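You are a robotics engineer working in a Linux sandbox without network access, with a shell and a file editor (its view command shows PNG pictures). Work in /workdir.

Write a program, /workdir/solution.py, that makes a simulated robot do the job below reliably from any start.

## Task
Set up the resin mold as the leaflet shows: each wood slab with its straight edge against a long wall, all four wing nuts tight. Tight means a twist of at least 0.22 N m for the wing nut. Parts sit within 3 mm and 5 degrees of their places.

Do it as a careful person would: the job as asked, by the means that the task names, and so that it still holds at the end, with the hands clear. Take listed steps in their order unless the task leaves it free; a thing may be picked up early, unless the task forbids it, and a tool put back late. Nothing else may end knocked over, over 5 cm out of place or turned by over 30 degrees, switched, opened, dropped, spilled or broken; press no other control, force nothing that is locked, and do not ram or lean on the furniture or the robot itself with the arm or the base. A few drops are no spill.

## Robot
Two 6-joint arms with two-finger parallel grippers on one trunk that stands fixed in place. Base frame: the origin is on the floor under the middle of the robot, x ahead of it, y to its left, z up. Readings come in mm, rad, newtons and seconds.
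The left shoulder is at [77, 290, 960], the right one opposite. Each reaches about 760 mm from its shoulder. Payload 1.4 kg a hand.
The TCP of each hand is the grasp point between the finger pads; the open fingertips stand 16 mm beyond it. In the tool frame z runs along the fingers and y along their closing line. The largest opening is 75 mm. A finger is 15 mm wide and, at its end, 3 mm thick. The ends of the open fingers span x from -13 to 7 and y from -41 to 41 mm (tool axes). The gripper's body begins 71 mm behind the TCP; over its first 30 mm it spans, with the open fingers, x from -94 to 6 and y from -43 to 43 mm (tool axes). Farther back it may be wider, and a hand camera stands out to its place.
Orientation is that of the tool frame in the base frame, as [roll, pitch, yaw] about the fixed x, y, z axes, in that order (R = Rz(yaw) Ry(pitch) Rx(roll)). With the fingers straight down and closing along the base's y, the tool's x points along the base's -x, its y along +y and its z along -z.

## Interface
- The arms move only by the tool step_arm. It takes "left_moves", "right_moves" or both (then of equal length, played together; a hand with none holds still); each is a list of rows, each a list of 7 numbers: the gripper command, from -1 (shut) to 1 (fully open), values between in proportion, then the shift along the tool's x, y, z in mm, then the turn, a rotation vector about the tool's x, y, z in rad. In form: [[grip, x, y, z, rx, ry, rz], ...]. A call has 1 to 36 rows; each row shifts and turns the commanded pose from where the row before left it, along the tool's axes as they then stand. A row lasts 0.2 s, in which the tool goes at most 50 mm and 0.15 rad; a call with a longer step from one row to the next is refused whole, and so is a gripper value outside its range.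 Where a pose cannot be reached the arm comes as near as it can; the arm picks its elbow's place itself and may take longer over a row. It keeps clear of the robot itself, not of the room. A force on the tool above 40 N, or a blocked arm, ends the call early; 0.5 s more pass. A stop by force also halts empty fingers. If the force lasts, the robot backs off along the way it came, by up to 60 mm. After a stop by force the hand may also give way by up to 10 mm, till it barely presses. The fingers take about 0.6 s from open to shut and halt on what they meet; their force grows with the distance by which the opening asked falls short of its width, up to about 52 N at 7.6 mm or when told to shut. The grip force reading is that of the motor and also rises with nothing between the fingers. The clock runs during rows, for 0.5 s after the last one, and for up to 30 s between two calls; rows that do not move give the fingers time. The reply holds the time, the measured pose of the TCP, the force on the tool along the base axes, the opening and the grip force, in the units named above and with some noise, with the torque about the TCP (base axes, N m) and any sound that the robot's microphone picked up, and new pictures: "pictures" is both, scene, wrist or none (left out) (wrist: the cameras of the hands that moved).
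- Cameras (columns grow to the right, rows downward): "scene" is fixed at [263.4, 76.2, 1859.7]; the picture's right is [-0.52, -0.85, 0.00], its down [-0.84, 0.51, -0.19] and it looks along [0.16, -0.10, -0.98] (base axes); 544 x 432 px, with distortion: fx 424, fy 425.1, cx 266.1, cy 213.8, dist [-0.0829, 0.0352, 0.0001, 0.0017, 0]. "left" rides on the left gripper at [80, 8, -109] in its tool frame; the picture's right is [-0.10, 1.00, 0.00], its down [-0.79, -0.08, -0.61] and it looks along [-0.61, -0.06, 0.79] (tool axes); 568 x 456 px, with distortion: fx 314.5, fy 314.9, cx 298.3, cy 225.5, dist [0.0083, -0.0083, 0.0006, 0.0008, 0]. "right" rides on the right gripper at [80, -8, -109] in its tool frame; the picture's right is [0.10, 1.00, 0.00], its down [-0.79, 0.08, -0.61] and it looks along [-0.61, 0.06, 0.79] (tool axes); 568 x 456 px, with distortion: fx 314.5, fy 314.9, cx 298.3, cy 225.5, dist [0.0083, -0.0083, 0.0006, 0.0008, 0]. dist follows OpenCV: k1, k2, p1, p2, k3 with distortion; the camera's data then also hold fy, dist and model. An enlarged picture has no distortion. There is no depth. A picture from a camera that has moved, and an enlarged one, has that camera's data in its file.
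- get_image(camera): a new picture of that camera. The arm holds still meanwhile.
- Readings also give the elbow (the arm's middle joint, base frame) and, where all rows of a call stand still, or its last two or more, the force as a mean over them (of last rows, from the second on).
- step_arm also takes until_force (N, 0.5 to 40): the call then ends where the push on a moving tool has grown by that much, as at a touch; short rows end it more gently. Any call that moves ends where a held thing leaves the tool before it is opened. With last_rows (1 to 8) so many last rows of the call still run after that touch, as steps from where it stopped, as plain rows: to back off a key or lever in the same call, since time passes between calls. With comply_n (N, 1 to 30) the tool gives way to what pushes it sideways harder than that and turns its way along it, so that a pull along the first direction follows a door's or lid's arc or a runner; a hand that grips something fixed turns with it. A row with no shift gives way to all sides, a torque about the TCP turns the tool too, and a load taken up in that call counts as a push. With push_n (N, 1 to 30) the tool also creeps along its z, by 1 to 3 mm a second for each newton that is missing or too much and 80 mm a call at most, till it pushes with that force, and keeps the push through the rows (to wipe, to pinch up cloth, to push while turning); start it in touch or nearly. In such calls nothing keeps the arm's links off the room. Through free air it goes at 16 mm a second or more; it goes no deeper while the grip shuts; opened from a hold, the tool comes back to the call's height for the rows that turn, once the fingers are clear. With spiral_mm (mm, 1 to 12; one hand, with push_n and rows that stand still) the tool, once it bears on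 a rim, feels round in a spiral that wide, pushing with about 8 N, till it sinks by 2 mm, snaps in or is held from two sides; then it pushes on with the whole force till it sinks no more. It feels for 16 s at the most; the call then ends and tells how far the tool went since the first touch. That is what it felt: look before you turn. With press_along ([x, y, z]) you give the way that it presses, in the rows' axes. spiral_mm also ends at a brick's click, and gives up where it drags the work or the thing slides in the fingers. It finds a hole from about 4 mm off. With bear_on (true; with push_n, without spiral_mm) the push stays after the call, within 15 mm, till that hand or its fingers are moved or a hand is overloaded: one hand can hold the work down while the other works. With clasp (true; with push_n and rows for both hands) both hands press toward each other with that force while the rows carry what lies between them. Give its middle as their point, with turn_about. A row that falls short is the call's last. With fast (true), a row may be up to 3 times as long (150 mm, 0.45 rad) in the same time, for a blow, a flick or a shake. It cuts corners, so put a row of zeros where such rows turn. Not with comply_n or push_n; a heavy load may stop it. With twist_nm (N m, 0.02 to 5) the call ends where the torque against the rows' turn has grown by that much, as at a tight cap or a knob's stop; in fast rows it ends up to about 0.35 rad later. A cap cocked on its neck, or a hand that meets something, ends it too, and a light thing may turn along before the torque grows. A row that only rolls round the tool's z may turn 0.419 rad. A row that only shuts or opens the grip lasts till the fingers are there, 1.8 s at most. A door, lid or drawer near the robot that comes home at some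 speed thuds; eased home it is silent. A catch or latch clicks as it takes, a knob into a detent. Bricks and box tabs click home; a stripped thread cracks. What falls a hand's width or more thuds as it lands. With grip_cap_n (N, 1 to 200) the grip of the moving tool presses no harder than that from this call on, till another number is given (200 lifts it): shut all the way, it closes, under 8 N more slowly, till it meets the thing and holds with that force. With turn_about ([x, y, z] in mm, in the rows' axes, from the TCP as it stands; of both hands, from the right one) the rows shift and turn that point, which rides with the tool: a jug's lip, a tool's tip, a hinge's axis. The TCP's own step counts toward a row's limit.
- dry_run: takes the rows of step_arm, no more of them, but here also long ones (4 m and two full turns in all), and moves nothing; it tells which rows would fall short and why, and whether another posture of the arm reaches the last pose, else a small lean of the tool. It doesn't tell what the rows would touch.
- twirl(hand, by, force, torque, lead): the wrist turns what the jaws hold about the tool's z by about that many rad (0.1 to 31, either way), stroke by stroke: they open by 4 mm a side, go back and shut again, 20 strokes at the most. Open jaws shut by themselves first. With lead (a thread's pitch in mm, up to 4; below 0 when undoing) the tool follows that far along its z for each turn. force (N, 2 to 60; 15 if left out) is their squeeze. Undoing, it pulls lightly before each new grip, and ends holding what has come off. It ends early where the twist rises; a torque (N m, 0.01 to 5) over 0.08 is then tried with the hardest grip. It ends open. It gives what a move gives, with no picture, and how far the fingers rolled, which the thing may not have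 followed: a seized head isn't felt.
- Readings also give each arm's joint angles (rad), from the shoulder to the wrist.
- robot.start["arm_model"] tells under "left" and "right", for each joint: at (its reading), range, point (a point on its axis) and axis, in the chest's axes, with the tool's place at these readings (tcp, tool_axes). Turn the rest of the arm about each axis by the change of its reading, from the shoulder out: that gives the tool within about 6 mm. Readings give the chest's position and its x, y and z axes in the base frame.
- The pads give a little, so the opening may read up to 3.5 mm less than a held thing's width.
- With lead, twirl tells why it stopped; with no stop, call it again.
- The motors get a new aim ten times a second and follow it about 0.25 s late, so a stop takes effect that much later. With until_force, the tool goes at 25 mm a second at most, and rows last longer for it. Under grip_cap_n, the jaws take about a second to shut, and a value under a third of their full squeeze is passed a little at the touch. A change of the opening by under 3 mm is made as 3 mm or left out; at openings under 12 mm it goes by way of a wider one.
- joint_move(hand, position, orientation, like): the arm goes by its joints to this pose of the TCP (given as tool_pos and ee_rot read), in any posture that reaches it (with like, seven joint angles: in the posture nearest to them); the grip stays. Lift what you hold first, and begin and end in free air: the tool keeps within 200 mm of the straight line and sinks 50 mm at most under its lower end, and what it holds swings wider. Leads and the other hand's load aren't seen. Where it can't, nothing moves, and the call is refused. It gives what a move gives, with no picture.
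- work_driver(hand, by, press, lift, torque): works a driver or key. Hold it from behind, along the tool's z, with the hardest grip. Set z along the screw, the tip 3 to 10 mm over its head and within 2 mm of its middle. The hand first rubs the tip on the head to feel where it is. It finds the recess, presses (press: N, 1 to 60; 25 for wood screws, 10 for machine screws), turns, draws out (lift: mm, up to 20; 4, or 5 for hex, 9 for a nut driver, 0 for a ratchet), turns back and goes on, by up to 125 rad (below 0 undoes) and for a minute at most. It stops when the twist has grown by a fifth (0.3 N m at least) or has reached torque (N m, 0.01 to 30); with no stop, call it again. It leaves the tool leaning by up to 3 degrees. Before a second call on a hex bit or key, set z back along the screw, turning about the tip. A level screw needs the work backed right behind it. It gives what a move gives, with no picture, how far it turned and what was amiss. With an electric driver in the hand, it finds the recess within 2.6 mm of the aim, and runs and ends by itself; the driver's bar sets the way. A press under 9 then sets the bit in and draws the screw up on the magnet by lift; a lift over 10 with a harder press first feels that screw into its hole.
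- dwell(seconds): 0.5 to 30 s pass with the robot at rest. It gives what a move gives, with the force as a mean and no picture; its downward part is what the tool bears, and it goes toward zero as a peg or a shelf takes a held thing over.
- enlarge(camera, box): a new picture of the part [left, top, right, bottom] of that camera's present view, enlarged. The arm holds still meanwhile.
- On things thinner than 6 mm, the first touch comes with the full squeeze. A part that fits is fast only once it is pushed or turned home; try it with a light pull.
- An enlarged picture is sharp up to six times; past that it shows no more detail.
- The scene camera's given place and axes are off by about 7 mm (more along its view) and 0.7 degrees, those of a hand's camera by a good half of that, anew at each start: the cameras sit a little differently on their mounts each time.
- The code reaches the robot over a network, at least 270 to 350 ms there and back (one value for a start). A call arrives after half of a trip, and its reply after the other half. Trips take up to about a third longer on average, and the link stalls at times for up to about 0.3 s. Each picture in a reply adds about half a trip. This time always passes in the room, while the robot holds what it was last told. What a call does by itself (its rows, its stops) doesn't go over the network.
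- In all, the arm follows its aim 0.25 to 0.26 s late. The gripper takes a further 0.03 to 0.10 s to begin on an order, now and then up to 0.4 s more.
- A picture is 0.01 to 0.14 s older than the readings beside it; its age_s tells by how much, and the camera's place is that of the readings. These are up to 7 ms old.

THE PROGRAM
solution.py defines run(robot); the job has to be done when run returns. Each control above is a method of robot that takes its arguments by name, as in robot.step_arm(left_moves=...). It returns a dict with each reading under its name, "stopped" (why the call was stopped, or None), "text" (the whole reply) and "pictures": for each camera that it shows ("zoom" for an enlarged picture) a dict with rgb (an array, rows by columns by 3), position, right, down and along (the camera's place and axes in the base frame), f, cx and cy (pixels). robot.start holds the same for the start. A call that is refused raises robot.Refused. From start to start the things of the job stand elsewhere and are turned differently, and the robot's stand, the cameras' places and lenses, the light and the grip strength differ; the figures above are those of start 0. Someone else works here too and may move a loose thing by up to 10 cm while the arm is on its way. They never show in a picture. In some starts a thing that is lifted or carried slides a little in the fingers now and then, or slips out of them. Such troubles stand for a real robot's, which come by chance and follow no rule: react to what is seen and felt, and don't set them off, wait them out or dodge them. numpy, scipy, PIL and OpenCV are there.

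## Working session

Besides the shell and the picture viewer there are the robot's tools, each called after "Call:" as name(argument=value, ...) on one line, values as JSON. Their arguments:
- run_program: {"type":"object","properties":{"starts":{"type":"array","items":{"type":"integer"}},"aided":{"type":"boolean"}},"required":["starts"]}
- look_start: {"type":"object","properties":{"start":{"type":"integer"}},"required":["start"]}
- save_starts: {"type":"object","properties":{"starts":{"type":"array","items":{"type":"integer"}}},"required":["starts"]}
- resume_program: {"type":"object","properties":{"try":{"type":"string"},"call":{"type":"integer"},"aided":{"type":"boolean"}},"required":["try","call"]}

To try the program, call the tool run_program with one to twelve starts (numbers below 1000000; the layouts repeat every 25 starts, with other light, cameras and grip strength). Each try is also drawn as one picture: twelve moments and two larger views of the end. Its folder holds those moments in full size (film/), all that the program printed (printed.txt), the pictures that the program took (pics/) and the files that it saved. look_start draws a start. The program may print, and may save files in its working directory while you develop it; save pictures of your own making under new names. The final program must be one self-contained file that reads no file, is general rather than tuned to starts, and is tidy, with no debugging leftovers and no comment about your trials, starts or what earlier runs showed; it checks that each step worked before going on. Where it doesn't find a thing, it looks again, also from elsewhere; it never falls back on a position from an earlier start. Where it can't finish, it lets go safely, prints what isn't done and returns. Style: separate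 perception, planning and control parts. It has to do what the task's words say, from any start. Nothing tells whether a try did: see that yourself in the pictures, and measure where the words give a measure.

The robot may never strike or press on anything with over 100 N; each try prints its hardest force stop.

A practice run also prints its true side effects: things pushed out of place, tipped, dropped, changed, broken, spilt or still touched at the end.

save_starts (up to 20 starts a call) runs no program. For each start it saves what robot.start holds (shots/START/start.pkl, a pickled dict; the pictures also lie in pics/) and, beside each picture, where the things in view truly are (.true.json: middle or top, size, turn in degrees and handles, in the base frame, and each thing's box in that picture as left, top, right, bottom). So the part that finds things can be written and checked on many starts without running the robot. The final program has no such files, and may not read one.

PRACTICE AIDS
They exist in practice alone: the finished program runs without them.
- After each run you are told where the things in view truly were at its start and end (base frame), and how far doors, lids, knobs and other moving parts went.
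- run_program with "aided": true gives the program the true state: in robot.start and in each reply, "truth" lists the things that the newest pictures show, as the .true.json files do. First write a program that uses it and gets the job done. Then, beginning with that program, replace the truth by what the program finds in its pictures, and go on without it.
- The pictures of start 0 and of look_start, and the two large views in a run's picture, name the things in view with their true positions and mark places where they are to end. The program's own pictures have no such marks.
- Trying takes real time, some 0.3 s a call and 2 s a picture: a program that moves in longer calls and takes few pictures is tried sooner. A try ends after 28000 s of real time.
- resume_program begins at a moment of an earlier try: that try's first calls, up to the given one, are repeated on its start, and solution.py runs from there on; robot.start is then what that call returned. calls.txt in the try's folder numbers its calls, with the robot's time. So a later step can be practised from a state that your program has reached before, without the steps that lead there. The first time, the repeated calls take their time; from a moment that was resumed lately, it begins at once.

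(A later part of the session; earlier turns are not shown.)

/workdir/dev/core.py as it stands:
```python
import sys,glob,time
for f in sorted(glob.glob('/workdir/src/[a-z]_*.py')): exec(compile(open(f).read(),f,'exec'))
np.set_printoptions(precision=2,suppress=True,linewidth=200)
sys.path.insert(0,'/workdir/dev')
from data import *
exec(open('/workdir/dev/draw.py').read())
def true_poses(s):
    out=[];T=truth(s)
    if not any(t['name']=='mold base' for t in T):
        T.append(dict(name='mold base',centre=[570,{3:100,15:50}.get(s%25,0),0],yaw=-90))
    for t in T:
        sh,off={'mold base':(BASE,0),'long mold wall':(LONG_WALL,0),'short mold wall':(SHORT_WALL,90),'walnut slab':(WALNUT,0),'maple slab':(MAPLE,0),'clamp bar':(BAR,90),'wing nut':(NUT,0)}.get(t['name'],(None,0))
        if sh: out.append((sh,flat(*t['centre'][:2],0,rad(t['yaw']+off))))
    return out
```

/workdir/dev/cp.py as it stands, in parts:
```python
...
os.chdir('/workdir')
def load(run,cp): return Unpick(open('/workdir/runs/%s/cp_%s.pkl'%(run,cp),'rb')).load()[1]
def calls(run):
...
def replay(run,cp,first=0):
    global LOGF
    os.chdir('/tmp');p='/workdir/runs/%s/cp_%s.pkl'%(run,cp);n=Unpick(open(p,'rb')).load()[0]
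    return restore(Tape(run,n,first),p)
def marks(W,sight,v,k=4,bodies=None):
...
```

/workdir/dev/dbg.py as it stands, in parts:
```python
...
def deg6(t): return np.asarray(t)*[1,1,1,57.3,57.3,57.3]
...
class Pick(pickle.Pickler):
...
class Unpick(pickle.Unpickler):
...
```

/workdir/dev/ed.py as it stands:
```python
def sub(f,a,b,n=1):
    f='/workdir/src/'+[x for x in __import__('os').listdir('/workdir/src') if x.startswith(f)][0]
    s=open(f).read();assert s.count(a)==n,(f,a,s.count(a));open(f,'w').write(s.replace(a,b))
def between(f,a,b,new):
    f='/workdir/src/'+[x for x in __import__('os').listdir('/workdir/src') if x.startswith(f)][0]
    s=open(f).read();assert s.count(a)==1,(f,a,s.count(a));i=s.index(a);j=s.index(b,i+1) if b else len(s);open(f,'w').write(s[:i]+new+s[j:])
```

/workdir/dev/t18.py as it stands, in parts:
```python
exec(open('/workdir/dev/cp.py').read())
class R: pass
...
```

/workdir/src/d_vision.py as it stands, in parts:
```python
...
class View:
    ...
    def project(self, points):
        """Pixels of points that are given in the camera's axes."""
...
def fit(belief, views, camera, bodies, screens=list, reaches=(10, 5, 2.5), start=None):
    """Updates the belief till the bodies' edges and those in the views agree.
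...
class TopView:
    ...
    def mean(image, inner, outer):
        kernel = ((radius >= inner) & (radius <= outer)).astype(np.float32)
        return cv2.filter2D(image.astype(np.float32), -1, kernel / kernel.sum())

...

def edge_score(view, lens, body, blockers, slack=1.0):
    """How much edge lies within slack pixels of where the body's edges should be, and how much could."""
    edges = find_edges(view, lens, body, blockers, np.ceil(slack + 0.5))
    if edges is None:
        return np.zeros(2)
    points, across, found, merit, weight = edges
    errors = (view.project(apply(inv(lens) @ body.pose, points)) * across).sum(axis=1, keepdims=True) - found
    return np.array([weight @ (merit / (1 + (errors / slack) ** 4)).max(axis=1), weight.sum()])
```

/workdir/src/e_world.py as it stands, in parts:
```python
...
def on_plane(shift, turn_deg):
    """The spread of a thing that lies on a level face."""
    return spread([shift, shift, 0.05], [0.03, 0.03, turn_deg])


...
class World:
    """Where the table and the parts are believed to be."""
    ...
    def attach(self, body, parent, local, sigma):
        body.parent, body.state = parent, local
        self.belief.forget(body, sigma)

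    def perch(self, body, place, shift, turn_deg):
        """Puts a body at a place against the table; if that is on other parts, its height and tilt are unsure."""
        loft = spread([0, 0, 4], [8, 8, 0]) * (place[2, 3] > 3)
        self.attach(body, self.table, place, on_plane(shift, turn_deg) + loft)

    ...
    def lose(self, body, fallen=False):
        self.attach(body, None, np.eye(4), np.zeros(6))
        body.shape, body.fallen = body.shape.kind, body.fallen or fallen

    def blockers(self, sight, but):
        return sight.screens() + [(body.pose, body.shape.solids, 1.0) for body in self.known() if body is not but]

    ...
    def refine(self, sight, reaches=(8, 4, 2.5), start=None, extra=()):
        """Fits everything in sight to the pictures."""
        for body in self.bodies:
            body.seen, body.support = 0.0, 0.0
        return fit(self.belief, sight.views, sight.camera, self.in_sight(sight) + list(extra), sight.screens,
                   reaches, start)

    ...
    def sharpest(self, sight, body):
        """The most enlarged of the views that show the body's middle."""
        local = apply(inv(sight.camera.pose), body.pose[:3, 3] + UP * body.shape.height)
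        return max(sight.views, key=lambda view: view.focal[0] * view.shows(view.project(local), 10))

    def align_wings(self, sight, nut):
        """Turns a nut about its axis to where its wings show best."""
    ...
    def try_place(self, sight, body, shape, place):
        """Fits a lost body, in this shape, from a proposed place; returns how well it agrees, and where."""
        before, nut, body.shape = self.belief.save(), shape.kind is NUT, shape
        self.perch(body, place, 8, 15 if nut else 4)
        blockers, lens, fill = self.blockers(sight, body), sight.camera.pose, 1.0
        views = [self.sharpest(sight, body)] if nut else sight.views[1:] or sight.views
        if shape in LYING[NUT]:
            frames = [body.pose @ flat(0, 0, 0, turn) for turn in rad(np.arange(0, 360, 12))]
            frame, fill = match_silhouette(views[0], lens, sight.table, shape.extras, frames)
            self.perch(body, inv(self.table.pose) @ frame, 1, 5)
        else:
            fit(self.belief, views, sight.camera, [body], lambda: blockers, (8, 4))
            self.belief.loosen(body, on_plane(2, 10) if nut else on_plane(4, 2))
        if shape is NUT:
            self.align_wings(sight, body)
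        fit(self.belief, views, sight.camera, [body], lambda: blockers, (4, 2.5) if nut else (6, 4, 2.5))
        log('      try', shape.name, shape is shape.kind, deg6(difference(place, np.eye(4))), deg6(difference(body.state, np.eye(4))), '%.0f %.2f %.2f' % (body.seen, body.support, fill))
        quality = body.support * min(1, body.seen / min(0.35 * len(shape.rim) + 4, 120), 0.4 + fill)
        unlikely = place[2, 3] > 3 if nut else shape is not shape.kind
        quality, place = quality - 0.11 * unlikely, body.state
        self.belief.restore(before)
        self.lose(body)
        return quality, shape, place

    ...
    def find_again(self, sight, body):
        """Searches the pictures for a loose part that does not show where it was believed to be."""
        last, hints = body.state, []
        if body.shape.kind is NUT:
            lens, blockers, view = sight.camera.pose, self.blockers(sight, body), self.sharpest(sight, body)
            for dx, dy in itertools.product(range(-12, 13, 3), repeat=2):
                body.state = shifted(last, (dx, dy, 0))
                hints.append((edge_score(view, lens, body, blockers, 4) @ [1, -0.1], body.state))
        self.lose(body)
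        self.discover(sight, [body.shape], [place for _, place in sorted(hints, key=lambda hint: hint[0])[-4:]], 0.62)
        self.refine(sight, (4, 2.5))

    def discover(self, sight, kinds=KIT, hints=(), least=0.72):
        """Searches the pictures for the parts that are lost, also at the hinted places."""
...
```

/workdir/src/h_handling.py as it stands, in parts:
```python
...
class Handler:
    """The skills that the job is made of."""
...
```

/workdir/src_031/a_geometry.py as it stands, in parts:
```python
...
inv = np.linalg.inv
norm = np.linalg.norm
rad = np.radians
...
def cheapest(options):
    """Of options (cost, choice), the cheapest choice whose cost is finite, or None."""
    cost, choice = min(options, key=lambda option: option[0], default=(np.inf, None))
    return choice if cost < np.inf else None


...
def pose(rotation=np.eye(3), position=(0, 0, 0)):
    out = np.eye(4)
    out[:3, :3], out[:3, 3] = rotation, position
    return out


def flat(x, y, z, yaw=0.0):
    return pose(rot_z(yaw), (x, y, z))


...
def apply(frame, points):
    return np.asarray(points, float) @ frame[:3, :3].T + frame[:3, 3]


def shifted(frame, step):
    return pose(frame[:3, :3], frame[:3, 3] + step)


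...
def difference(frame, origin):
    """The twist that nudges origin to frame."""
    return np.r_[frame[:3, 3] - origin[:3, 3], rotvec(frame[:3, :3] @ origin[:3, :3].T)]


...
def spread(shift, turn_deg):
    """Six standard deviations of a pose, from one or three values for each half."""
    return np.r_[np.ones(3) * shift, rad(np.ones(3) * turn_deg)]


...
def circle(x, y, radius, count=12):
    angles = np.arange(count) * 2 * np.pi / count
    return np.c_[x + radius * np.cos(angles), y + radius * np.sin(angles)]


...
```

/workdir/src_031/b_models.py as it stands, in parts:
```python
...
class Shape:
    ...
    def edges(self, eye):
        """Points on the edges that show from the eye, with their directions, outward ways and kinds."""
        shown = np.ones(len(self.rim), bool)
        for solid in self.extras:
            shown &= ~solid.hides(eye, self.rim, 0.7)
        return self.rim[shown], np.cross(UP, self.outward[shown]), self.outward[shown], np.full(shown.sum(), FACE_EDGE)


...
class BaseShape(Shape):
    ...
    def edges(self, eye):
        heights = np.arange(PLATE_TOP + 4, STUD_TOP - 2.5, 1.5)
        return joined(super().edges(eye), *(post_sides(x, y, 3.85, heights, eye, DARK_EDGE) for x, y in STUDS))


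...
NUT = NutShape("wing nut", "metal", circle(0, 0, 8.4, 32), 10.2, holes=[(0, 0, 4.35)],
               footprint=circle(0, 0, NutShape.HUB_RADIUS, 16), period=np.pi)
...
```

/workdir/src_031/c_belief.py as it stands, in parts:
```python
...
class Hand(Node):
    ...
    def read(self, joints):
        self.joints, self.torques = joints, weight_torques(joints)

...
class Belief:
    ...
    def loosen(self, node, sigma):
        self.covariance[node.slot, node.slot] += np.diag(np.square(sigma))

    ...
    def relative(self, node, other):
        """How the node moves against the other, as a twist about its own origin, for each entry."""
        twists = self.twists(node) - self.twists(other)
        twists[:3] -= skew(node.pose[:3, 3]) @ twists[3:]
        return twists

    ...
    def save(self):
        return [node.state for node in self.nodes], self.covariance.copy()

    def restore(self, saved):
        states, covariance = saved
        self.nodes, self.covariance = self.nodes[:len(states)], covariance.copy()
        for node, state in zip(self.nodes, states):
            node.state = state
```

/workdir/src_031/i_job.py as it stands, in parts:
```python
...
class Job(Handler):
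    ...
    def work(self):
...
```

```bash
cd /workdir && cat src/b_models.py
```

```text
# ======================================================================================
# Models of the parts
# ======================================================================================
STUD_X, STUD_Y, STUD_RADIUS, STUD_TOP = 60.0, 81.0, 4.0, 65.0
STUDS = [(sx * STUD_X, sy * STUD_Y) for sy in (-1, 1) for sx in (-1, 1)]
PLATE_TOP, WALL_HEIGHT = 15.0, 26.0
NOTCH_X, NOTCH_WIDTH, NOTCH_DEPTH = 116.0, 13.2, 5.0
BARK = 2.2
# An edge bounds the top face, bounds the part's hue, has its darker side inside, or none of these.
FACE_EDGE, HUE_EDGE, DARK_EDGE, ANY_EDGE = range(4)


class Shape:
    """A part as the cameras see it: a top face with holes, over a solid body.

    Its x runs along its length and its z up from its underside. A part that lies on its side has a shape
    of its own: kind is then its usual shape, and upright the pose of that shape in this one's axes.
    """
    slack = 0.6  # pixels by which an edge may show off its place

    def __init__(self, name, colour, outline, height, holes=(), footprint=None, period=2 * np.pi,
                 kind=None, upright=np.eye(4)):
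        self.name, self.colour, self.height, self.period = name, colour, height, period
        self.kind, self.upright = kind or self, upright
        self.outline, self.holes = np.asarray(outline, float), holes
        self.footprint = self.outline if footprint is None else footprint
        self.length, self.width = np.ptp(self.footprint, axis=0)
        self.extras = self.make_extras()
        self.solids = [Solid(prism(self.footprint, 0, height))] + self.extras
        self.top = max(solid.corners[:, 2].max() for solid in self.solids)
        self.rim, self.outward = self.make_rim()
        self.face = self.make_face()
        self.sole = at_height(along_line([*self.footprint, self.footprint[0]], 6.0)[0], 0)

    def make_extras(self):
        """The solids that stand out of the body."""
        return []

    def make_rim(self):
        points, directions = along_line([*self.outline, self.outline[0]], 1.5)
        normals = directions[:, ::-1] * [1, -1]
        ring = circle(0, 0, 1, 28)
        for x, y, radius in self.holes:
            points, normals = np.vstack([points, ring * radius + [x, y]]), np.vstack([normals, -ring])
        return at_height(points, self.height), at_height(normals, 0)

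    def make_face(self):
        step = max(1.2, np.sqrt(self.length * self.width / 250))
        xs, ys = (np.arange(-size / 2 + step / 2, size / 2, step) for size in (self.length, self.width))
        contour = self.outline.astype(np.float32)
        inside = [(x, y) for x in xs for y in ys
                  if cv2.pointPolygonTest(contour, (x, y), True) > 1.0
                  and all(np.hypot(x - hx, y - hy) > r + 1.0 for hx, hy, r in self.holes)]
        return at_height(inside, self.height)

    def sides(self, x):
        """Where the two long sides are that pads at this x meet."""
        points = along_line([*self.footprint, self.footprint[0]], 1.0)[0]
        ys = points[np.abs(points[:, 0] - x) < 7, 1]
        return ys.min(), ys.max()

    def edges(self, eye):
        """Points on the edges that show from the eye, with their directions, outward ways and kinds."""
        shown = np.ones(len(self.rim), bool)
        for solid in self.extras:
            shown &= ~solid.hides(eye, self.rim, 0.7)
        return self.rim[shown], np.cross(UP, self.outward[shown]), self.outward[shown], np.full(shown.sum(), FACE_EDGE)


def joined(*edge_sets):
    return tuple(np.concatenate(column) for column in zip(*edge_sets))


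def placed(edges, frame):
    points, directions, outward, kinds = edges
    return apply(frame, points), directions @ frame[:3, :3].T, outward @ frame[:3, :3].T, kinds


def unhidden(edges, eye, solids):
    shown = ~np.any([solid.hides(eye, edges[0], -0.3) for solid in solids], axis=0)
    return [column[shown] for column in edges]


def ring_edges(x, radius, kind):
    """A circle in the plane of the underside."""
    outward = at_height(circle(0, 0, 1, round(6 * radius)), 0)
    return radius * outward + [x, 0, 0], np.cross(UP, outward), outward, np.full(len(outward), kind)


def post_sides(x, y, radius, heights, eye, kind):
    """The two edges of an upright cylinder, seen from the eye."""
    ray = np.array([x, y]) - eye[:2]
    across = np.array([-ray[1], ray[0], 0]) / norm(ray)
    heights = heights if norm(ray) > 5 * radius else heights[:0]
    outward = np.repeat([across, -across], len(heights), axis=0)
    points = np.c_[np.tile([x, y], (len(outward), 1)), np.tile(heights, 2)] + radius * outward
    return points, np.tile(UP, (len(points), 1)), outward, np.full(len(points), kind)


class BaseShape(Shape):
    def make_extras(self):
        return [Solid(prism(circle(x, y, STUD_RADIUS), PLATE_TOP, STUD_TOP)) for x, y in STUDS]

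    def edges(self, eye):
        heights = np.arange(PLATE_TOP + 4, STUD_TOP - 2.5, 1.5)
        return joined(super().edges(eye), *(post_sides(x, y, 3.85, heights, eye, DARK_EDGE) for x, y in STUDS))


class BevelledShape(Shape):
    """A block whose top edges are bevelled."""
    BEVEL, slack = 1.0, 1.3

    def edges(self, eye):
        shoulder = self.rim + self.BEVEL * (self.outward - UP)
        distance = norm(eye - shoulder, axis=1, keepdims=True)
        side, bevel = (((eye - shoulder) / distance * way).sum(axis=1, keepdims=True)
                       for way in (self.outward, self.outward + UP))
        blurred = side * self.height < 0.003 * distance  # so narrow a side shows as one edge
        foot = shoulder * np.where(blurred, [1, 1, 0.5], [1, 1, 0])
        outer = np.where(side > 0, foot, np.where(bevel > 0, shoulder, self.rim))
        return joined((outer, np.cross(UP, self.outward), self.outward, np.full(len(outer), HUE_EDGE)),
                      [column[side[:, 0] > 0.15] for column in super().edges(eye)])


class NutShape(Shape):
    HUB_RADIUS, WING_THICKNESS = 9.0, 3.0
    WING = np.array([(9, 2), (13.6, 2.9), (18.8, 10.4), (18.8, 17.5), (15.7, 19.7), (10.7, 17), (7.1, 10.2)])

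    def make_extras(self):
        half = self.WING_THICKNESS / 2
        return [Solid([(side * x, y, z) for x, z in self.WING for y in (-half, half)]) for side in (-1, 1)]

    def edges(self, eye):
        sets = [post_sides(0, 0, self.HUB_RADIUS, np.arange(1.5, 9, 1.0), eye, ANY_EDGE)]
        profile, directions = along_line(np.insert(self.WING, 1, 0, axis=1), 1.0)
        facets = directions[:, ::-1] * [1, 0, -1]
        for side, face in itertools.product((-1, 1), (-1, 1)):
            mirror = np.array([side, 1, 1])
            points = profile * mirror + [0, face * self.WING_THICKNESS / 2, 0]
            shown = (face * (eye - points)[:, 1] > 0) | (((eye - points) * facets * mirror).sum(axis=1) > 0)
            sets.append((points[shown], directions[shown] * mirror, facets[shown] * mirror,
                         np.full(shown.sum(), ANY_EDGE)))
        return joined(super().edges(eye), unhidden(joined(*sets), eye, self.solids))


class LyingNutShape(Shape):
    """A nut on its side, its top toward x: rolled about its axis, which dips."""

    def __init__(self, roll, dip):
        upright = pose(rot_y(np.pi / 2 + dip) @ rot_z(np.pi / 2 + roll)) @ flat(0, 0, -10)
        lowest = min(apply(upright, solid.corners)[:, 2].min() for solid in NUT.solids)
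        super().__init__(NUT.name, NUT.colour, rectangle(19.7, 36), 3.0, kind=NUT, upright=raised(upright, -lowest))

    def make_extras(self):
        return [Solid(apply(self.upright, solid.corners)) for solid in self.kind.solids]

    def edges(self, eye):
        eye = apply(inv(self.upright), eye)
        edges = joined(self.kind.edges(eye), *(ring_edges(0, radius, ANY_EDGE) for radius in (4.35, 8.7)))
        points, directions, outward, kinds = unhidden(edges, eye, self.kind.solids)
        return placed((points, directions, outward, np.full_like(kinds, ANY_EDGE)), self.upright)


class LyingBarShape(Shape):
    FEET, FOOT_RADIUS, FOOT_HEIGHT = (-52.5, 52.5), 7.5, 8.0

    def make_extras(self):
        return [Solid(apply(self.upright, prism(circle(x, 0, self.FOOT_RADIUS), 0, self.FOOT_HEIGHT))) for x in self.FEET]

    def edges(self, eye):
        below, sets = apply(inv(self.upright), eye), []
        for x in self.FEET:
            points, directions, outward, kinds = ring_edges(x, self.FOOT_RADIUS - 0.4, DARK_EDGE)
            outermost = (((below - points) * outward).sum(axis=1) > 0) != (below[2] < 0)
            sets.append([column[outermost] for column in (points, directions, outward - UP, kinds)])
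            sets.append(post_sides(x, 0, self.FOOT_RADIUS, np.arange(0.5, self.FOOT_HEIGHT, 1), below, DARK_EDGE))
        return joined(super().edges(eye), unhidden(placed(joined(*sets), self.upright), eye, self.solids[:1]))


def on_its_side(shape, width):
    """The arguments that make a shape the lying one of a long part that is so wide."""
    return dict(name=shape.name, colour=shape.colour, height=width, kind=shape,
                upright=pose(rot_x(-np.pi / 2), (0, -WALL_HEIGHT / 2, width / 2)))


def long_wall_outline():
    near, far, inner = NOTCH_X - NOTCH_WIDTH / 2, NOTCH_X + NOTCH_WIDTH / 2, 10.8 - NOTCH_DEPTH
    half = [(131.8, 10.8), (far, 10.8), (far, inner), (near, inner), (near, 10.8)]
    return [(-131.8, -10.8), (131.8, -10.8)] + half + [(-x, y) for x, y in half[::-1]]


def slab_shape(name, widths):
    """A slab from its widths at even steps; the straight edge is on its -y side."""
    xs, edge = np.linspace(108.2, -108.2, len(widths)), -(max(widths) + BARK) / 2
    wavy = np.c_[xs, edge + np.array(widths[::-1])]
    straight = [(-108.2, edge), (108.2, edge)]
    return Shape(name + " slab", name, np.vstack([straight, wavy]), 18.0,
                 footprint=np.vstack([straight, wavy + [0, BARK]]))


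BASE = BaseShape("mold base", "white", rectangle(279.3, 199.3), PLATE_TOP - 0.3, period=np.pi)
LONG_WALL = Shape("long wall", "blue", long_wall_outline(), WALL_HEIGHT,
                  holes=[(-STUD_X, 0, 4.4), (STUD_X, 0, 4.4)])
SHORT_WALL = BevelledShape("short wall", "blue", rectangle(147, 10), WALL_HEIGHT, footprint=rectangle(149, 12),
                           period=np.pi)
WALNUT = slab_shape("walnut", [32.1, 30.9, 30.7, 31.8, 32.7, 33.4, 33.6, 34.1, 34.7, 36.6, 39.8, 43.0,
                               45.4, 46.2, 45.3, 43.3, 41.2, 39.8, 39.0, 38.3, 37.0, 35.4])
MAPLE = slab_shape("maple", [33.0, 36.4, 40.3, 43.0, 44.3, 44.4, 43.5, 42.7, 42.3, 42.2, 41.9, 40.8,
                             38.3, 34.8, 31.6, 29.8, 29.3, 30.4, 32.4, 34.2, 35.3, 35.8])
BAR = Shape("clamp bar", "metal", rectangle(189.7, 23.6), 17.5,
            holes=[(-STUD_Y, 0, 4.65), (STUD_Y, 0, 4.65)], period=np.pi)
NUT = NutShape("wing nut", "metal", circle(0, 0, 8.4, 32), 10.2, holes=[(0, 0, 4.35)],
               footprint=circle(0, 0, NutShape.HUB_RADIUS, 16), period=np.pi)
LYING = {LONG_WALL: [Shape(outline=rectangle(263.6, 25.6), period=np.pi, **on_its_side(LONG_WALL, 21.8))],
         SHORT_WALL: [BevelledShape(outline=rectangle(147, 24), footprint=rectangle(149, 26), period=np.pi,
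                                    **on_its_side(SHORT_WALL, 12.0))],
         BAR: [LyingBarShape(outline=rectangle(189.7, 9.6), **on_its_side(BAR, 23.8))],
         NUT: [LyingNutShape(rad(roll), rad(dip)) for roll, dip in ((22, 0), (-22, 0), (0, 38))]}
LEAFLET_WIDTH, LEAFLET_HEIGHT, LEAFLET_DEPTH, LEAFLET_SLOPE = 420.0, 265.0, 200.0, 0.53
KIT = {BASE: 1, LONG_WALL: 2, SHORT_WALL: 2, MAPLE: 1, WALNUT: 1, BAR: 2, NUT: 4}

# Where the leaflet puts each part, in the base's axes: x to the robot's right, y away from it.
INNER_FACE, SLAB_TOP = STUD_Y - LONG_WALL.width / 2, PLATE_TOP + WALNUT.height
BAR_TOP = SLAB_TOP + BAR.height
NEAR_WALL, FAR_WALL = flat(0, -STUD_Y, PLATE_TOP), flat(0, STUD_Y, PLATE_TOP, np.pi)
SHORT_WALL_PLACES = [flat(side * NOTCH_X, 0, PLATE_TOP, np.pi / 2) for side in (-1, 1)]
SLAB_PLACES = {WALNUT: flat(0, WALNUT.width / 2 - INNER_FACE, PLATE_TOP),
               MAPLE: flat(0, INNER_FACE - MAPLE.width / 2, PLATE_TOP, np.pi)}
BAR_PLACES = [flat(side * STUD_X, 0, SLAB_TOP, np.pi / 2) for side in (-1, 1)]
NUT_PLACES = [flat(x, y, BAR_TOP) for x, y in STUDS]


# ======================================================================================
# Models of the hand and the arm
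# ======================================================================================
SIDE = {"left": 1, "right": -1}
FULL_OPENING, FINGERTIP = 75.0, 16.0
DOWN = np.diag([-1.0, 1.0, -1.0])
UPPER_ARM, FOREARM, WRIST = 264.0, np.array([-60.0, 0.0, 245.0]), 74.0
TOOL = np.array([44.0, 0.0, 166.3])  # from the wrist's centre to the TCP, in the tool's axes
# The joints: azimuth, shoulder, elbow, wrist pitch, wrist tilt, roll.
JOINT_LIMITS = np.array([[-2.5, -1.5, 0.3, -1.536, -1.53, -2.06], [2.5, 2.06, 3.05, 1.536, 1.53, 2.06]])


class FingerShape:
    """The outline of a fingertip, in the tool's axes with the pad at y = 0."""
    colour = "black"
    solids, face, slack = [], None, 0.6

    def __init__(self, side):
        self.name, mirror = "finger", [1, side, 1]
        lines = [([(4, 0, 16), (-6, 0, 16), (-9.5, 0, 12)], (0, -1, 0)),
                 ([(6, 0.7, 15.9), (6, 2.0, 15.9)], (1, 0, 1)),
                 ([(6, 2.7, 14.8), (6, 6.3, -4)], (0, 1, 0))]
        self.sets = []
        for corners, outward in lines:
            points, directions = along_line(np.array(corners) * mirror, 0.7)
            self.sets.append((points, directions, np.tile(np.array(outward) * mirror, (len(points), 1)),
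                              np.full(len(points), DARK_EDGE)))

    def edges(self, eye):
        return joined(*self.sets)


@functools.cache
def hand_solids(opening):
    """The fingers, the gripper's body and the camera, in the tool's axes."""
    sections = [box((-7, 6), (0, 3), [FINGERTIP]), box((-30, 7), (0, 8), [-9]), box((-58, 8), (0, 19), [-33]),
                box((-100, 9), (0, 28), (-46, -64))]
    solids = [Solid(np.vstack(pair) * [1, side, 1] + [0, side * opening / 2, 0])
              for side in (-1, 1) for pair in zip(sections, sections[1:])]
    return solids + [Solid(box((-94, 9), (-43, 43), (-64, -80))), Solid(box((-76, -12), (-32, 32), (-80, -200)))]


@functools.cache
def hand_points(opening):
    """Points all over the hand and its camera, in the tool's axes."""
    camera = Solid(box((-10, 10), (-30, 30), (-22, 0)) @ rot_y(-rad(37.6)).T + [80, 0, -109])
    return np.vstack([solid.points(8.0) for solid in [*hand_solids(opening), camera]])


def arm_chain(joints):
    """A point on each joint's axis, the axes and the tool's pose, from the arm's foot."""
    azimuth, shoulder, elbow, pitch, tilt, roll = joints
    swing = rot_z(azimuth)
    upper, fore, hand = (swing @ rot_y(angle) for angle in np.cumsum([shoulder, elbow, pitch]))
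    points = np.cumsum([np.zeros(3), swing[:, 0] * 20, upper[:, 2] * UPPER_ARM, fore @ FOREARM, hand[:, 2] * WRIST,
                        np.zeros(3)], axis=0)
    hanging = hand @ rot_y(-np.pi)
    rotation = hanging @ rot_x(tilt) @ rot_z(roll) @ DOWN
    axes = np.array([UP, swing[:, 1], swing[:, 1], swing[:, 1], hanging[:, 0], -rotation[:, 2]])
    return points, axes, pose(rotation, points[-1] + rotation @ TOOL)


def arm_joints(tool):
    """The joints for a pose from the arm's foot, and the distance from the shoulder to the wrist."""
    centre = tool[:3, 3] - tool[:3, :3] @ TOOL
    azimuth = np.arctan2(centre[1], centre[0])
    hand = rot_z(-azimuth) @ tool[:3, :3] @ DOWN
    pitch = np.arctan2(hand[0, 2], hand[2, 2]) + np.pi
    out, up = np.hypot(*centre[:2]) - 20 - WRIST * np.sin(pitch), centre[2] - WRIST * np.cos(pitch)
    stretch, fore = np.hypot(out, up), norm(FOREARM)
    bend = np.arccos(np.clip((stretch ** 2 - UPPER_ARM ** 2 - fore ** 2) / (2 * UPPER_ARM * fore), -1, 1))
    shoulder = np.arctan2(out, up) - np.arctan2(fore * np.sin(bend), UPPER_ARM + fore * np.cos(bend))
    elbow = bend + np.arctan2(-FOREARM[0], FOREARM[2])
    tilt, roll = np.arcsin(np.clip(-hand[1, 2], -1, 1)), np.arctan2(hand[1, 0], hand[1, 1])
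    return np.array([azimuth, shoulder, elbow, pitch - shoulder - elbow, tilt, roll]), stretch


def weight_torques(joints):
    """About what the arm's own weight puts on each joint, in N m."""
    points, axes, tool = arm_chain(joints)
    masses = [(points[1:3].mean(axis=0), 1.0, 1), (points[2:4].mean(axis=0), 0.8, 2), (points[4], 0.4, 3),
              (apply(tool, (-44, 0, -100)), 0.7, 5)]
    torques = np.zeros(6)
    for centre, kilograms, last_joint in masses:
        arms = centre - points[:last_joint + 1]
        torques[:last_joint + 1] += 9.81e-3 * kilograms * (
            arms[:, 0] * axes[:last_joint + 1, 1] - arms[:, 1] * axes[:last_joint + 1, 0])
    return torques
```

```bash
cd /workdir && cat > dev/t41.py <<'EOF'
exec(open('/workdir/dev/cp.py').read())
J=replay('031_start41','13')
W=J.world
class Stop(Exception): pass
keep={}
def fa(sight,body):
    keep['s']=sight;keep['b']=body;raise Stop
W.find_again=fa
try: J.work()
except Stop: pass
s,b=keep['s'],keep['b']
print('cam',s.camera.pose[:3,3],'nut',b.pose[:3,3],'dist',norm(s.camera.pose[:3,3]-b.pose[:3,3]))
rel=W.belief.relative(b,s.camera);print(deg6(np.sqrt(np.diag(rel@W.belief.covariance@rel.T))))
ims=[marks(W,s,s.views[1],2,[b])]
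for k in range(2):
    W.belief.loosen(b,spread([5,5,3],[2,2,10]))
    fit(W.belief,s.views[1:],s.camera,[b],s.screens,(16,12,8,4,2.5));print(b.support,deg6(difference(b.state,np.eye(4))))
    ims.append(marks(W,s,s.views[1],2,[b]))
cv2.imwrite('/workdir/view/a.png',np.hstack([i[330:800,330:830] for i in ims])[:,:,::-1])
EOF
python dev/t41.py
```

```text
cam [ 601.3 -326.   791.8] nut [ 745.9 -320.9  740.7] dist 153.46708759030605
[1.2 0.1 0.4 0.1 0.1 0.7]
0.3464625720077267 [ 744.7 -320.1    0.7    0.4   -0.2   49.5]
0.3285381774879958 [ 742.  -319.5    1.3    1.5    0.4   51.3]
```

View /workdir/view/a.png

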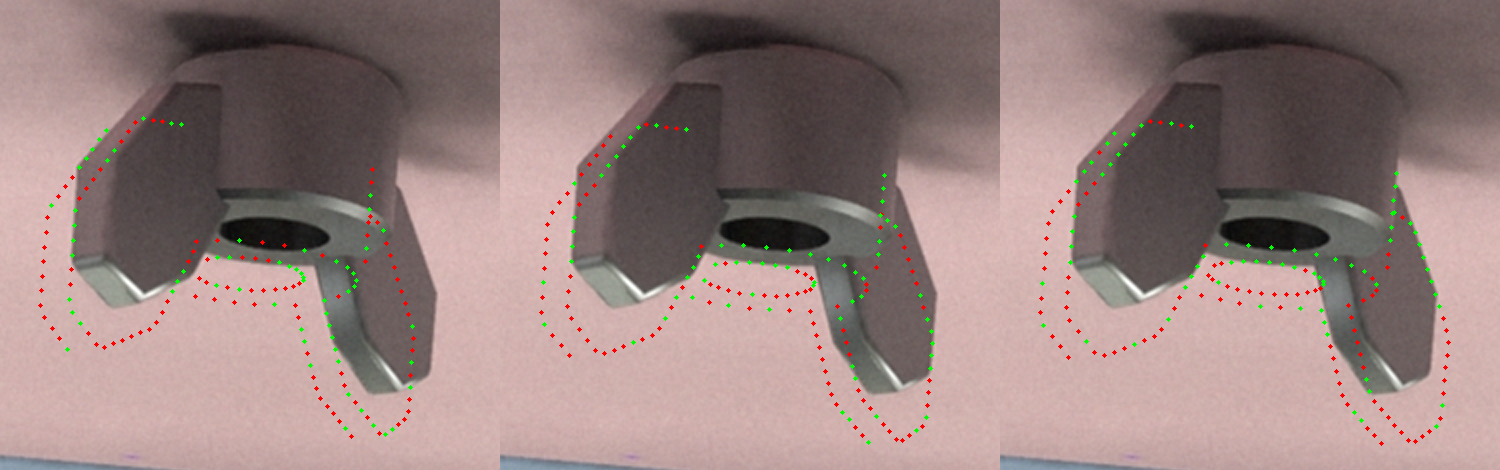

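```bash
cd /workdir && cat > dev/t41.py <<'EOF'
exec(open('/workdir/dev/cp.py').read())
J=replay('031_start41','13')
W=J.world
class Stop(Exception): pass
keep={}
def fa(sight,body):
    keep['s']=sight;keep['b']=body;raise Stop
W.find_again=fa
try: J.work()
except Stop: pass
s,b=keep['s'],keep['b']
sv=W.belief.save();last=b.state;ims=[]
for dx,dy in ((-9,0),(-9,3),(-12,3),(-12,0)):
    W.belief.restore(sv)
    W.attach(b,W.table,shifted(last,(dx,dy,0)),on_plane(8,15)+spread([0,0,3],0))
    bl=W.blockers(s,b)
    fit(W.belief,s.views[1:],s.camera,[b],lambda:bl,(8,4));print(b.support,deg6(difference(b.state,np.eye(4))))
    W.belief.loosen(b,on_plane(2,10));W.align_wings(s,b)
    fit(W.belief,s.views[1:],s.camera,[b],lambda:bl,(4,2.5));print('  ',b.support,deg6(difference(b.state,np.eye(4))))
    W.belief.loosen(b,on_plane(4,10)+spread([0,0,2],0))
    fit(W.belief,s.views,s.camera,[b],lambda:bl,(4,2.5));print('  ',b.support,deg6(difference(b.state,np.eye(4))))
    ims.append(marks(W,s,s.views[1],2,[b]))
cv2.imwrite('/workdir/view/a.png',np.hstack([i[330:800,330:830] for i in ims])[:,:,::-1])
EOF
python dev/t41.py
```

```text
0.5303807868759041 [ 744.  -320.2   -2.6   -0.     0.    49.1]
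   0.5400359376534631 [ 744.5 -320.2   -2.7   -0.     0.    49.1]
   0.7324252911646866 [ 747.  -320.    -3.4    0.     0.    49.4]
0.40764262247544003 [ 743.  -317.8   -2.3    0.     0.    49.3]
   0.44266117004815453 [ 743.1 -317.8   -2.4    0.     0.    49.4]
   0.6200503685904931 [ 746.5 -318.    -3.5   -0.     0.    51.5]
0.35436804305900005 [ 736.5 -318.    -0.5    0.     0.    46.9]
   0.3733677404244174 [ 736.7 -318.    -0.5    0.     0.    46.8]
   0.6124142787020395 [ 742.9 -317.9   -2.4   -0.     0.    49.6]
0.4480351419395174 [ 739.9 -320.4   -1.4    0.     0.    47.6]
   0.4597914768723222 [ 740.5 -320.4   -1.6    0.     0.    47.9]
   0.7221159597661951 [ 745.9 -320.    -3.1    0.     0.    49.2]
```

View /workdir/view/a.png

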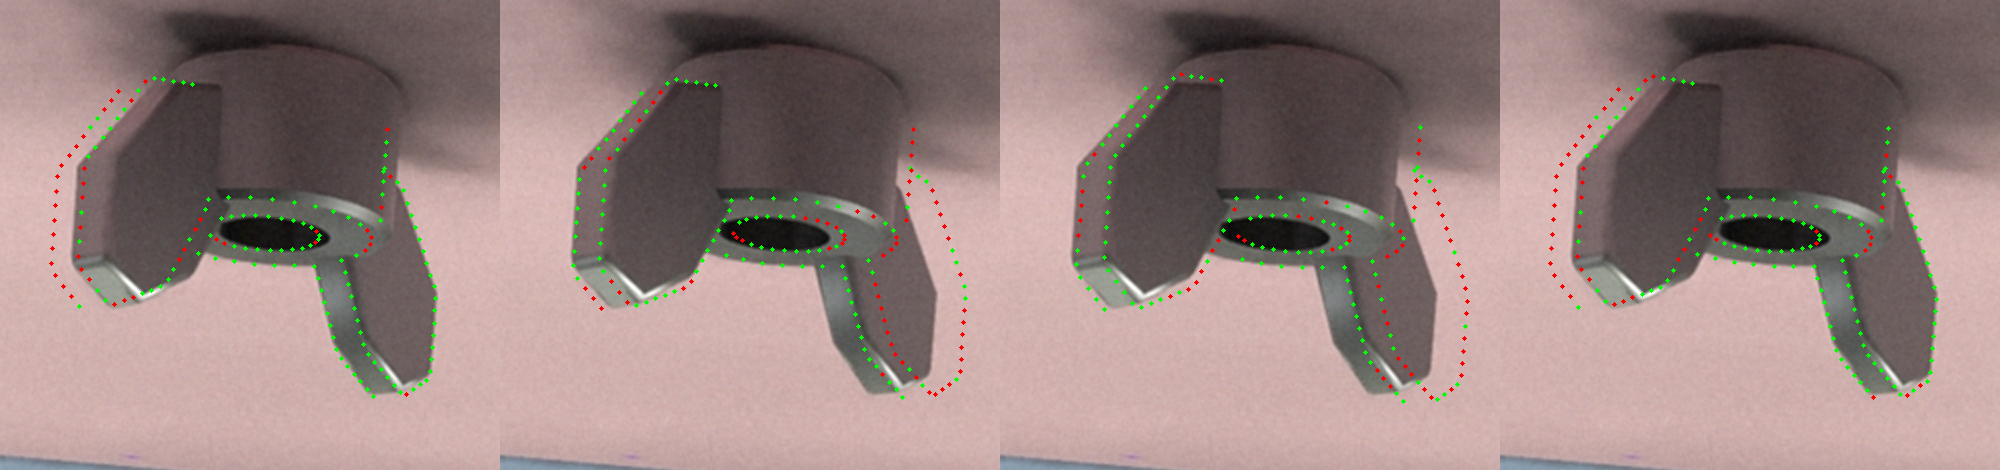

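```bash
cd /workdir && ls runs | sed 's/_start.*//' | uniq -c | tail -12 | tr '\n' ' '; mkdir -p /tmp/nutset && cat > dev/nutset.py <<'EOF'
exec(open('/workdir/dev/cp.py').read())
import glob,sys
class Stop(Exception): pass
n=0
for run in sorted(os.listdir('/workdir/runs')):
    if run[:3] not in sys.argv[1:]: continue
    for cp in ('11','12','13','14'):
        if not os.path.exists('/workdir/runs/%s/cp_%s.pkl'%(run,cp)): continue
        try: J=replay(run,cp)
        except Exception as e: print(run,cp,'load',repr(e)[:60]);continue
        def look(arm,doubts=None,wide=False,close_up=None,J=J):
            s=Handler.look(J,arm,doubts,wide,close_up)
            b=[b for b in (doubts or {}) if b.shape is NUT and b.parent is J.world.table]
            if b and close_up is not None:
                del J.look
                Pick(open('/tmp/nutset/%s_%s.pkl'%(run,cp),'wb')).dump((J,s,b[0]))
                e=s.camera.pose[:3,3]-b[0].pose[:3,3]
                print(run,cp,'%.2f elev %.0f'%(b[0].support,np.degrees(np.arcsin(e[2]/norm(e)))),end=' | ');raise Stop
            return s
        J.look=look
        try: J.work()
        except Stop: pass
        except Exception as e: print(run,cp,repr(e)[:60])
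EOF
time python dev/nutset.py 031 030 029 028
```

```text
      2 020       1 021       4 022       8 023       4 024       1 025       1 026       1 027       1 028       1 029       1 030       8 031 031_start37 11 0.86 elev 64 | 031_start37 12 0.83 elev 64 | 031_start37 13 0.84 elev 32 | 031_start37 14 0.86 elev 20 | 031_start38 11 0.91 elev 63 | 031_start38 12 0.89 elev 63 | 031_start38 13 0.91 elev 63 | 031_start38 14 0.94 elev 52 | 031_start41 11 0.92 elev 63 | 031_start41 12 0.90 elev 63 | 031_start41 13 0.41 elev 19 | 031_start50 11 0.90 elev 64 | 031_start50 12 0.93 elev 65 | 031_start50 13 0.90 elev 64 | 031_start50 14 0.80 elev 28 | 031_start52 11 0.85 elev 63 | 031_start52 12 0.85 elev 53 | 031_start52 13 0.84 elev 65 | 031_start52 14 0.86 elev 61 | 031_start55 11 0.87 elev 64 | 031_start55 12 0.94 elev 65 | 031_start55 13 0.89 elev 63 | 031_start55 14 0.81 elev 42 | 031_start65 11 0.94 elev 65 | 031_start65 12 0.84 elev 65 | 031_start65 13 0.88 elev 54 | 031_start65 14 0.91 elev 54 | 031_start71 11 0.89 elev 62 | 031_start71 12 0.88 elev 63 | 031_start71 13 0.94 elev 52 | 031_start71 14 0.89 elev 42 | 
real	3m55.053s
user	4m1.511s
sys	0m2.783s
```

```bash
cd /workdir && (timeout 500 python dev/nutset.py 024 023 > /tmp/ns.txt 2>&1 &) ; cat > dev/e1.py <<'EOF'
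exec(open('/workdir/dev/ed.py').read())
sub('d_','''def edge_score(view''','''def match_edges(view, lens, body, reach, grain=0.4):
    """The turn about its axis and the shift across the line of sight, by up to reach mm, that best lay
    a nut's edges on those of the view."""
    middle, slack = apply(inv(lens), body.pose[:3, 3]), round(reach / grain)
    centre, zoom, half = view.project(middle), middle[2] / view.focal[0] / grain, slack + round(30 / grain)
    patch = cv2.warpAffine(cv2.GaussianBlur(view.rgb, (0, 0), 0.6 / zoom), np.c_[zoom * np.eye(2), half - zoom * centre],
                           (2 * half,) * 2, flags=cv2.INTER_CUBIC, borderMode=cv2.BORDER_REPLICATE)
    slopes, maps = np.stack(np.gradient(patch, axis=(1, 0)), axis=-1), []
    for way in circle(0, 0, 1, 16)[:8]:
        across, along = (norm(slopes @ axis, axis=2) ** 2 for axis in (way, way[::-1] * [1, -1]))
        maps.append(cv2.GaussianBlur(across / (across + 6 * along + 16), (0, 0), 0.8))
    windows, options = np.lib.stride_tricks.sliding_window_view(maps, (2 * slack + 1,) * 2, axis=(1, 2)), []
    for turn in rad(np.arange(0, 180, 4)):
        to_camera = inv(lens) @ body.pose @ flat(0, 0, 0, turn)
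        points, tangents, _, _ = body.shape.edges(inv(to_camera)[:3, 3])
        pixels = view.project(apply(to_camera, points))
        steps = view.project(apply(to_camera, points + tangents)) - pixels
        ways = (np.arctan2(steps[:, 0], -steps[:, 1]) * 8 / np.pi).round().astype(int) % 8
        columns, rows = ((pixels - centre) * zoom + half - slack).round().astype(int).clip(0, 2 * (half - slack) - 1).T
        scores = np.tensordot(norm(steps, axis=1), windows[ways, rows, columns] - 0.2, 1)
        shift = np.subtract(cv2.minMaxLoc(scores)[3], slack) * grain
        options.append((-scores.max(), (turn, lens[:3, :2] @ shift)))
    return cheapest(options)


def edge_score(view''')
between('e_','''        last, hints = body.state, []''','''        self.refine(sight, (4, 2.5))

    def discover''','''        hints = []
        if body.shape.kind is NUT:
            turn, shift = match_edges(self.sharpest(sight, body), sight.camera.pose, body, 14)
            frame = inv(self.table.pose) @ shifted(body.pose, shift) @ flat(0, 0, 0, turn)
            ray = (inv(self.table.pose) @ sight.camera.pose - frame)[:3, 3]
            hints = [shifted(frame, ray * (level - frame[2, 3]) / ray[2]) for level in (-2.9, 0, 2.9)]
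        self.lose(body)
        self.discover(sight, [body.shape], hints, 0.62)
''')
EOF
python dev/e1.py; cat dev/ed.py dev/core.py; sed -n '/def find_again/,/def discover/p' src/e_world.py; sed -n 1,176p src/a_geometry.py | grep -A6 -E "^def (circle|cheapest|shifted|flat)"
```

```text
def sub(f,a,b,n=1):
    f='/workdir/src/'+[x for x in __import__('os').listdir('/workdir/src') if x.startswith(f)][0]
    s=open(f).read();assert s.count(a)==n,(f,a,s.count(a));open(f,'w').write(s.replace(a,b))
def between(f,a,b,new):
    f='/workdir/src/'+[x for x in __import__('os').listdir('/workdir/src') if x.startswith(f)][0]
    s=open(f).read();assert s.count(a)==1,(f,a,s.count(a));i=s.index(a);j=s.index(b,i+1) if b else len(s);open(f,'w').write(s[:i]+new+s[j:])
import sys,glob,time
for f in sorted(glob.glob('/workdir/src/[a-z]_*.py')): exec(compile(open(f).read(),f,'exec'))
np.set_printoptions(precision=2,suppress=True,linewidth=200)
sys.path.insert(0,'/workdir/dev')
from data import *
exec(open('/workdir/dev/draw.py').read())
def true_poses(s):
    out=[];T=truth(s)
    if not any(t['name']=='mold base' for t in T):
        T.append(dict(name='mold base',centre=[570,{3:100,15:50}.get(s%25,0),0],yaw=-90))
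    for t in T:
        sh,off={'mold base':(BASE,0),'long mold wall':(LONG_WALL,0),'short mold wall':(SHORT_WALL,90),'walnut slab':(WALNUT,0),'maple slab':(MAPLE,0),'clamp bar':(BAR,90),'wing nut':(NUT,0)}.get(t['name'],(None,0))
        if sh: out.append((sh,flat(*t['centre'][:2],0,rad(t['yaw']+off))))
    return out
    def find_again(self, sight, body):
        """Searches the pictures for a loose part that does not show where it was believed to be."""
        hints = []
        if body.shape.kind is NUT:
            turn, shift = match_edges(self.sharpest(sight, body), sight.camera.pose, body, 14)
            frame = inv(self.table.pose) @ shifted(body.pose, shift) @ flat(0, 0, 0, turn)
            ray = (inv(self.table.pose) @ sight.camera.pose - frame)[:3, 3]
            hints = [shifted(frame, ray * (level - frame[2, 3]) / ray[2]) for level in (-2.9, 0, 2.9)]
        self.lose(body)
        self.discover(sight, [body.shape], hints, 0.62)
        self.refine(sight, (4, 2.5))

    def discover(self, sight, kinds=KIT, hints=(), least=0.72):
def cheapest(options):
    """Of options (cost, choice), the cheapest choice whose cost is finite, or None."""
    cost, choice = min(options, key=lambda option: option[0], default=(np.inf, None))
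    return choice if cost < np.inf else None


def rot(vector):
--
def flat(x, y, z, yaw=0.0):
    return pose(rot_z(yaw), (x, y, z))


def yaw_of(frame):
    return np.arctan2(frame[1, 0], frame[0, 0])

--
def shifted(frame, step):
    return pose(frame[:3, :3], frame[:3, 3] + step)


def raised(frame, height):
    return shifted(frame, UP * height)

--
def circle(x, y, radius, count=12):
    angles = np.arange(count) * 2 * np.pi / count
    return np.c_[x + radius * np.cos(angles), y + radius * np.sin(angles)]


def at_height(points, z):
    return np.c_[points, np.full(len(points), float(z))]
```

```bash
cd /workdir && cat > dev/e1.py <<'EOF'
exec(open('/workdir/dev/ed.py').read())
sub('d_','for turn in rad(np.arange(0, 180, 4)):','for turn in np.arange(0, body.shape.period, rad(4)):')
sub('e_','''hints = [shifted(frame, ray * (level - frame[2, 3]) / ray[2]) for level in (-2.9, 0, 2.9)]''','''hints = [shifted(frame, ray * ((body.state - frame)[2, 3] + error) / ray[2]) for error in (-3.5, 0, 3.5)]''')
sub('e_','''if that is on other parts, its height and tilt are unsure."""
        loft = spread([0, 0, 4], [8, 8, 0]) * (place[2, 3] > 3)''','''if that is off its top, height and tilt are unsure."""
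        loft = spread([0, 0, 4], [8, 8, 0]) * (abs(place[2, 3]) > 3)''')
sub('e_','unlikely = place[2, 3] > 3 if nut','unlikely = abs(place[2, 3]) > 3 if nut')
EOF
python dev/e1.py; cat > dev/nutbench.py <<'EOF'
exec(open('/workdir/dev/cp.py').read())
import glob,sys
if sys.argv[1]=='old':
    src=open('/workdir/src_031/e_world.py').read();g=dict(globals());exec(src,g);World.find_again=g['World'].find_again
log=lambda *a:None
rng=np.random.default_rng(1);bad=0;n=0;E=[];t0=time.time()
for f in sorted(glob.glob('/tmp/nutset/*.pkl')):
    J,s,b=Unpick(open(f,'rb')).load();W=J.world
    ref=inv(s.camera.pose)@b.pose;sup=b.support;hand=s.camera.parent;lens=s.camera.pose
    e=s.camera.pose[:3,3]-b.pose[:3,3];el=np.degrees(np.arcsin(e[2]/norm(e)))
    if sup>0.6:
        hand.state=hand.state+np.eye(24)[2]*rng.uniform(-4,4)
        b.state=shifted(b.state,[*rng.uniform(-7,7,2),0])@flat(0,0,0,rng.uniform(-1,1))
    W.find_again(s,b);n+=1
    if b.parent is None: print(f[12:-4],'el %.0f'%el,'LOST');bad+=1;continue
    got=lens@inv(s.camera.pose)@b.pose;d=deg6(difference(got,lens@ref));d[5]=(d[5]+90)%180-90
    if norm(d[3:5])>20: d[3:5]=np.degrees(got[:2,2])
    E.append(d)
    if norm(d[:2])>2 or abs(d[5])>4 or sup<.6: print(f[12:-4],'el %.0f'%el,d,'%.2f %.2f'%(sup,b.support))
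print(n,'lost',bad,'rms',np.sqrt(np.mean(np.square(E),0)),'time',(time.time()-t0)/n)
EOF
sleep 200; cat /tmp/ns.txt | cut -c1-1500; python dev/nutbench.py new
```

```text
023_start26 11 AttributeError("'Body' object has no attribute 'fallen'")
023_start26 12 AttributeError("'Body' object has no attribute 'fallen'")
023_start26 13 0.29 elev 65 | 023_start26 14 0.87 elev 64 | 023_start33 11 AssertionError(('step_arm', 'get_image'))
023_start33 12 AttributeError("'Body' object has no attribute 'fallen'")
023_start33 13 0.90 elev 65 | 023_start33 14 0.88 elev 43 | 023_start37 11 AssertionError(('step_arm', 'get_image'))
023_start37 12 0.88 elev 65 | 023_start37 13 0.88 elev 65 | 023_start39 11 AssertionError(('step_arm', 'get_image'))
023_start39 12 AttributeError("'Body' object has no attribute 'fallen'")
023_start39 13 0.94 elev 65 | 023_start39 14 0.92 elev 53 | 023_start41 11 AttributeError("'Body' object has no attribute 'fallen'")
023_start41 12 AttributeError("'Body' object has no attribute 'fallen'")
023_start41 13 AttributeError("'Body' object has no attribute 'fallen'")
023_start41 14 0.72 elev 40 | 023_start44 11 AssertionError(('dwell', 'step_arm'))
023_start44 12 AttributeError("'Body' object has no attribute 'fallen'")
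023_start44 13 0.94 elev 63 | 023_start44 14 0.66 elev 66 | 023_start46 11 AssertionError(('step_arm', 'get_image'))
023_start46 12 AssertionError(('step_arm', 'get_image'))
023_start46 13 0.93 elev 65 | 023_start46 14 0.18 elev 65 | Traceback (most recent call last):
  File "/workdir/dev/nutbench.py", line 14, in <module>
    W.find_again(s,b);n+=1
    ~~~~~~~~~~~~^^^^^
  File "/workdir/src/e_world.py", line 240, in find_again
    self.lose(body)
    ~~~~~~~~~^^^^^^
  File "/workdir/src/e_world.py", line 107, in lose
    body.shape, body.fallen = body.shape.kind, body.fallen or fallen
                                               ^^^^^^^^^^^
AttributeError: 'Body' object has no attribute 'fallen'
```

```bash
cd /workdir && sed -i 's/^log=lambda.*/log=lambda *a:None;Body.fallen=False/' dev/nutbench.py; (python dev/nutbench.py old > /tmp/old.txt 2>&1 &); python dev/nutbench.py new; sleep 20; echo OLD; cat /tmp/old.txt
```

```text
023_start26_13 el 65 [-26.9 -70.6  -0.    0.   -0.  -12.2] 0.29 0.89
023_start41_14 el 40 LOST
023_start44_14 el 66 [2.5 1.3 3.5 0.  0.  0.4] 0.66 0.92
023_start46_14 el 65 LOST
031_start37_13 el 32 LOST
031_start37_14 el 20 [ 9.1  0.  -2.7 -0.  -0.  -1.4] 0.86 0.83
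031_start38_14 el 52 [ 1.   2.1 -2.7 -0.  -0.1  0.7] 0.94 0.92
031_start41_13 el 19 LOST
031_start50_14 el 28 LOST
44 lost 5 rms [ 4.6 11.3  1.7  0.2  0.1  2.1] time 5.001316357742656
OLD
```

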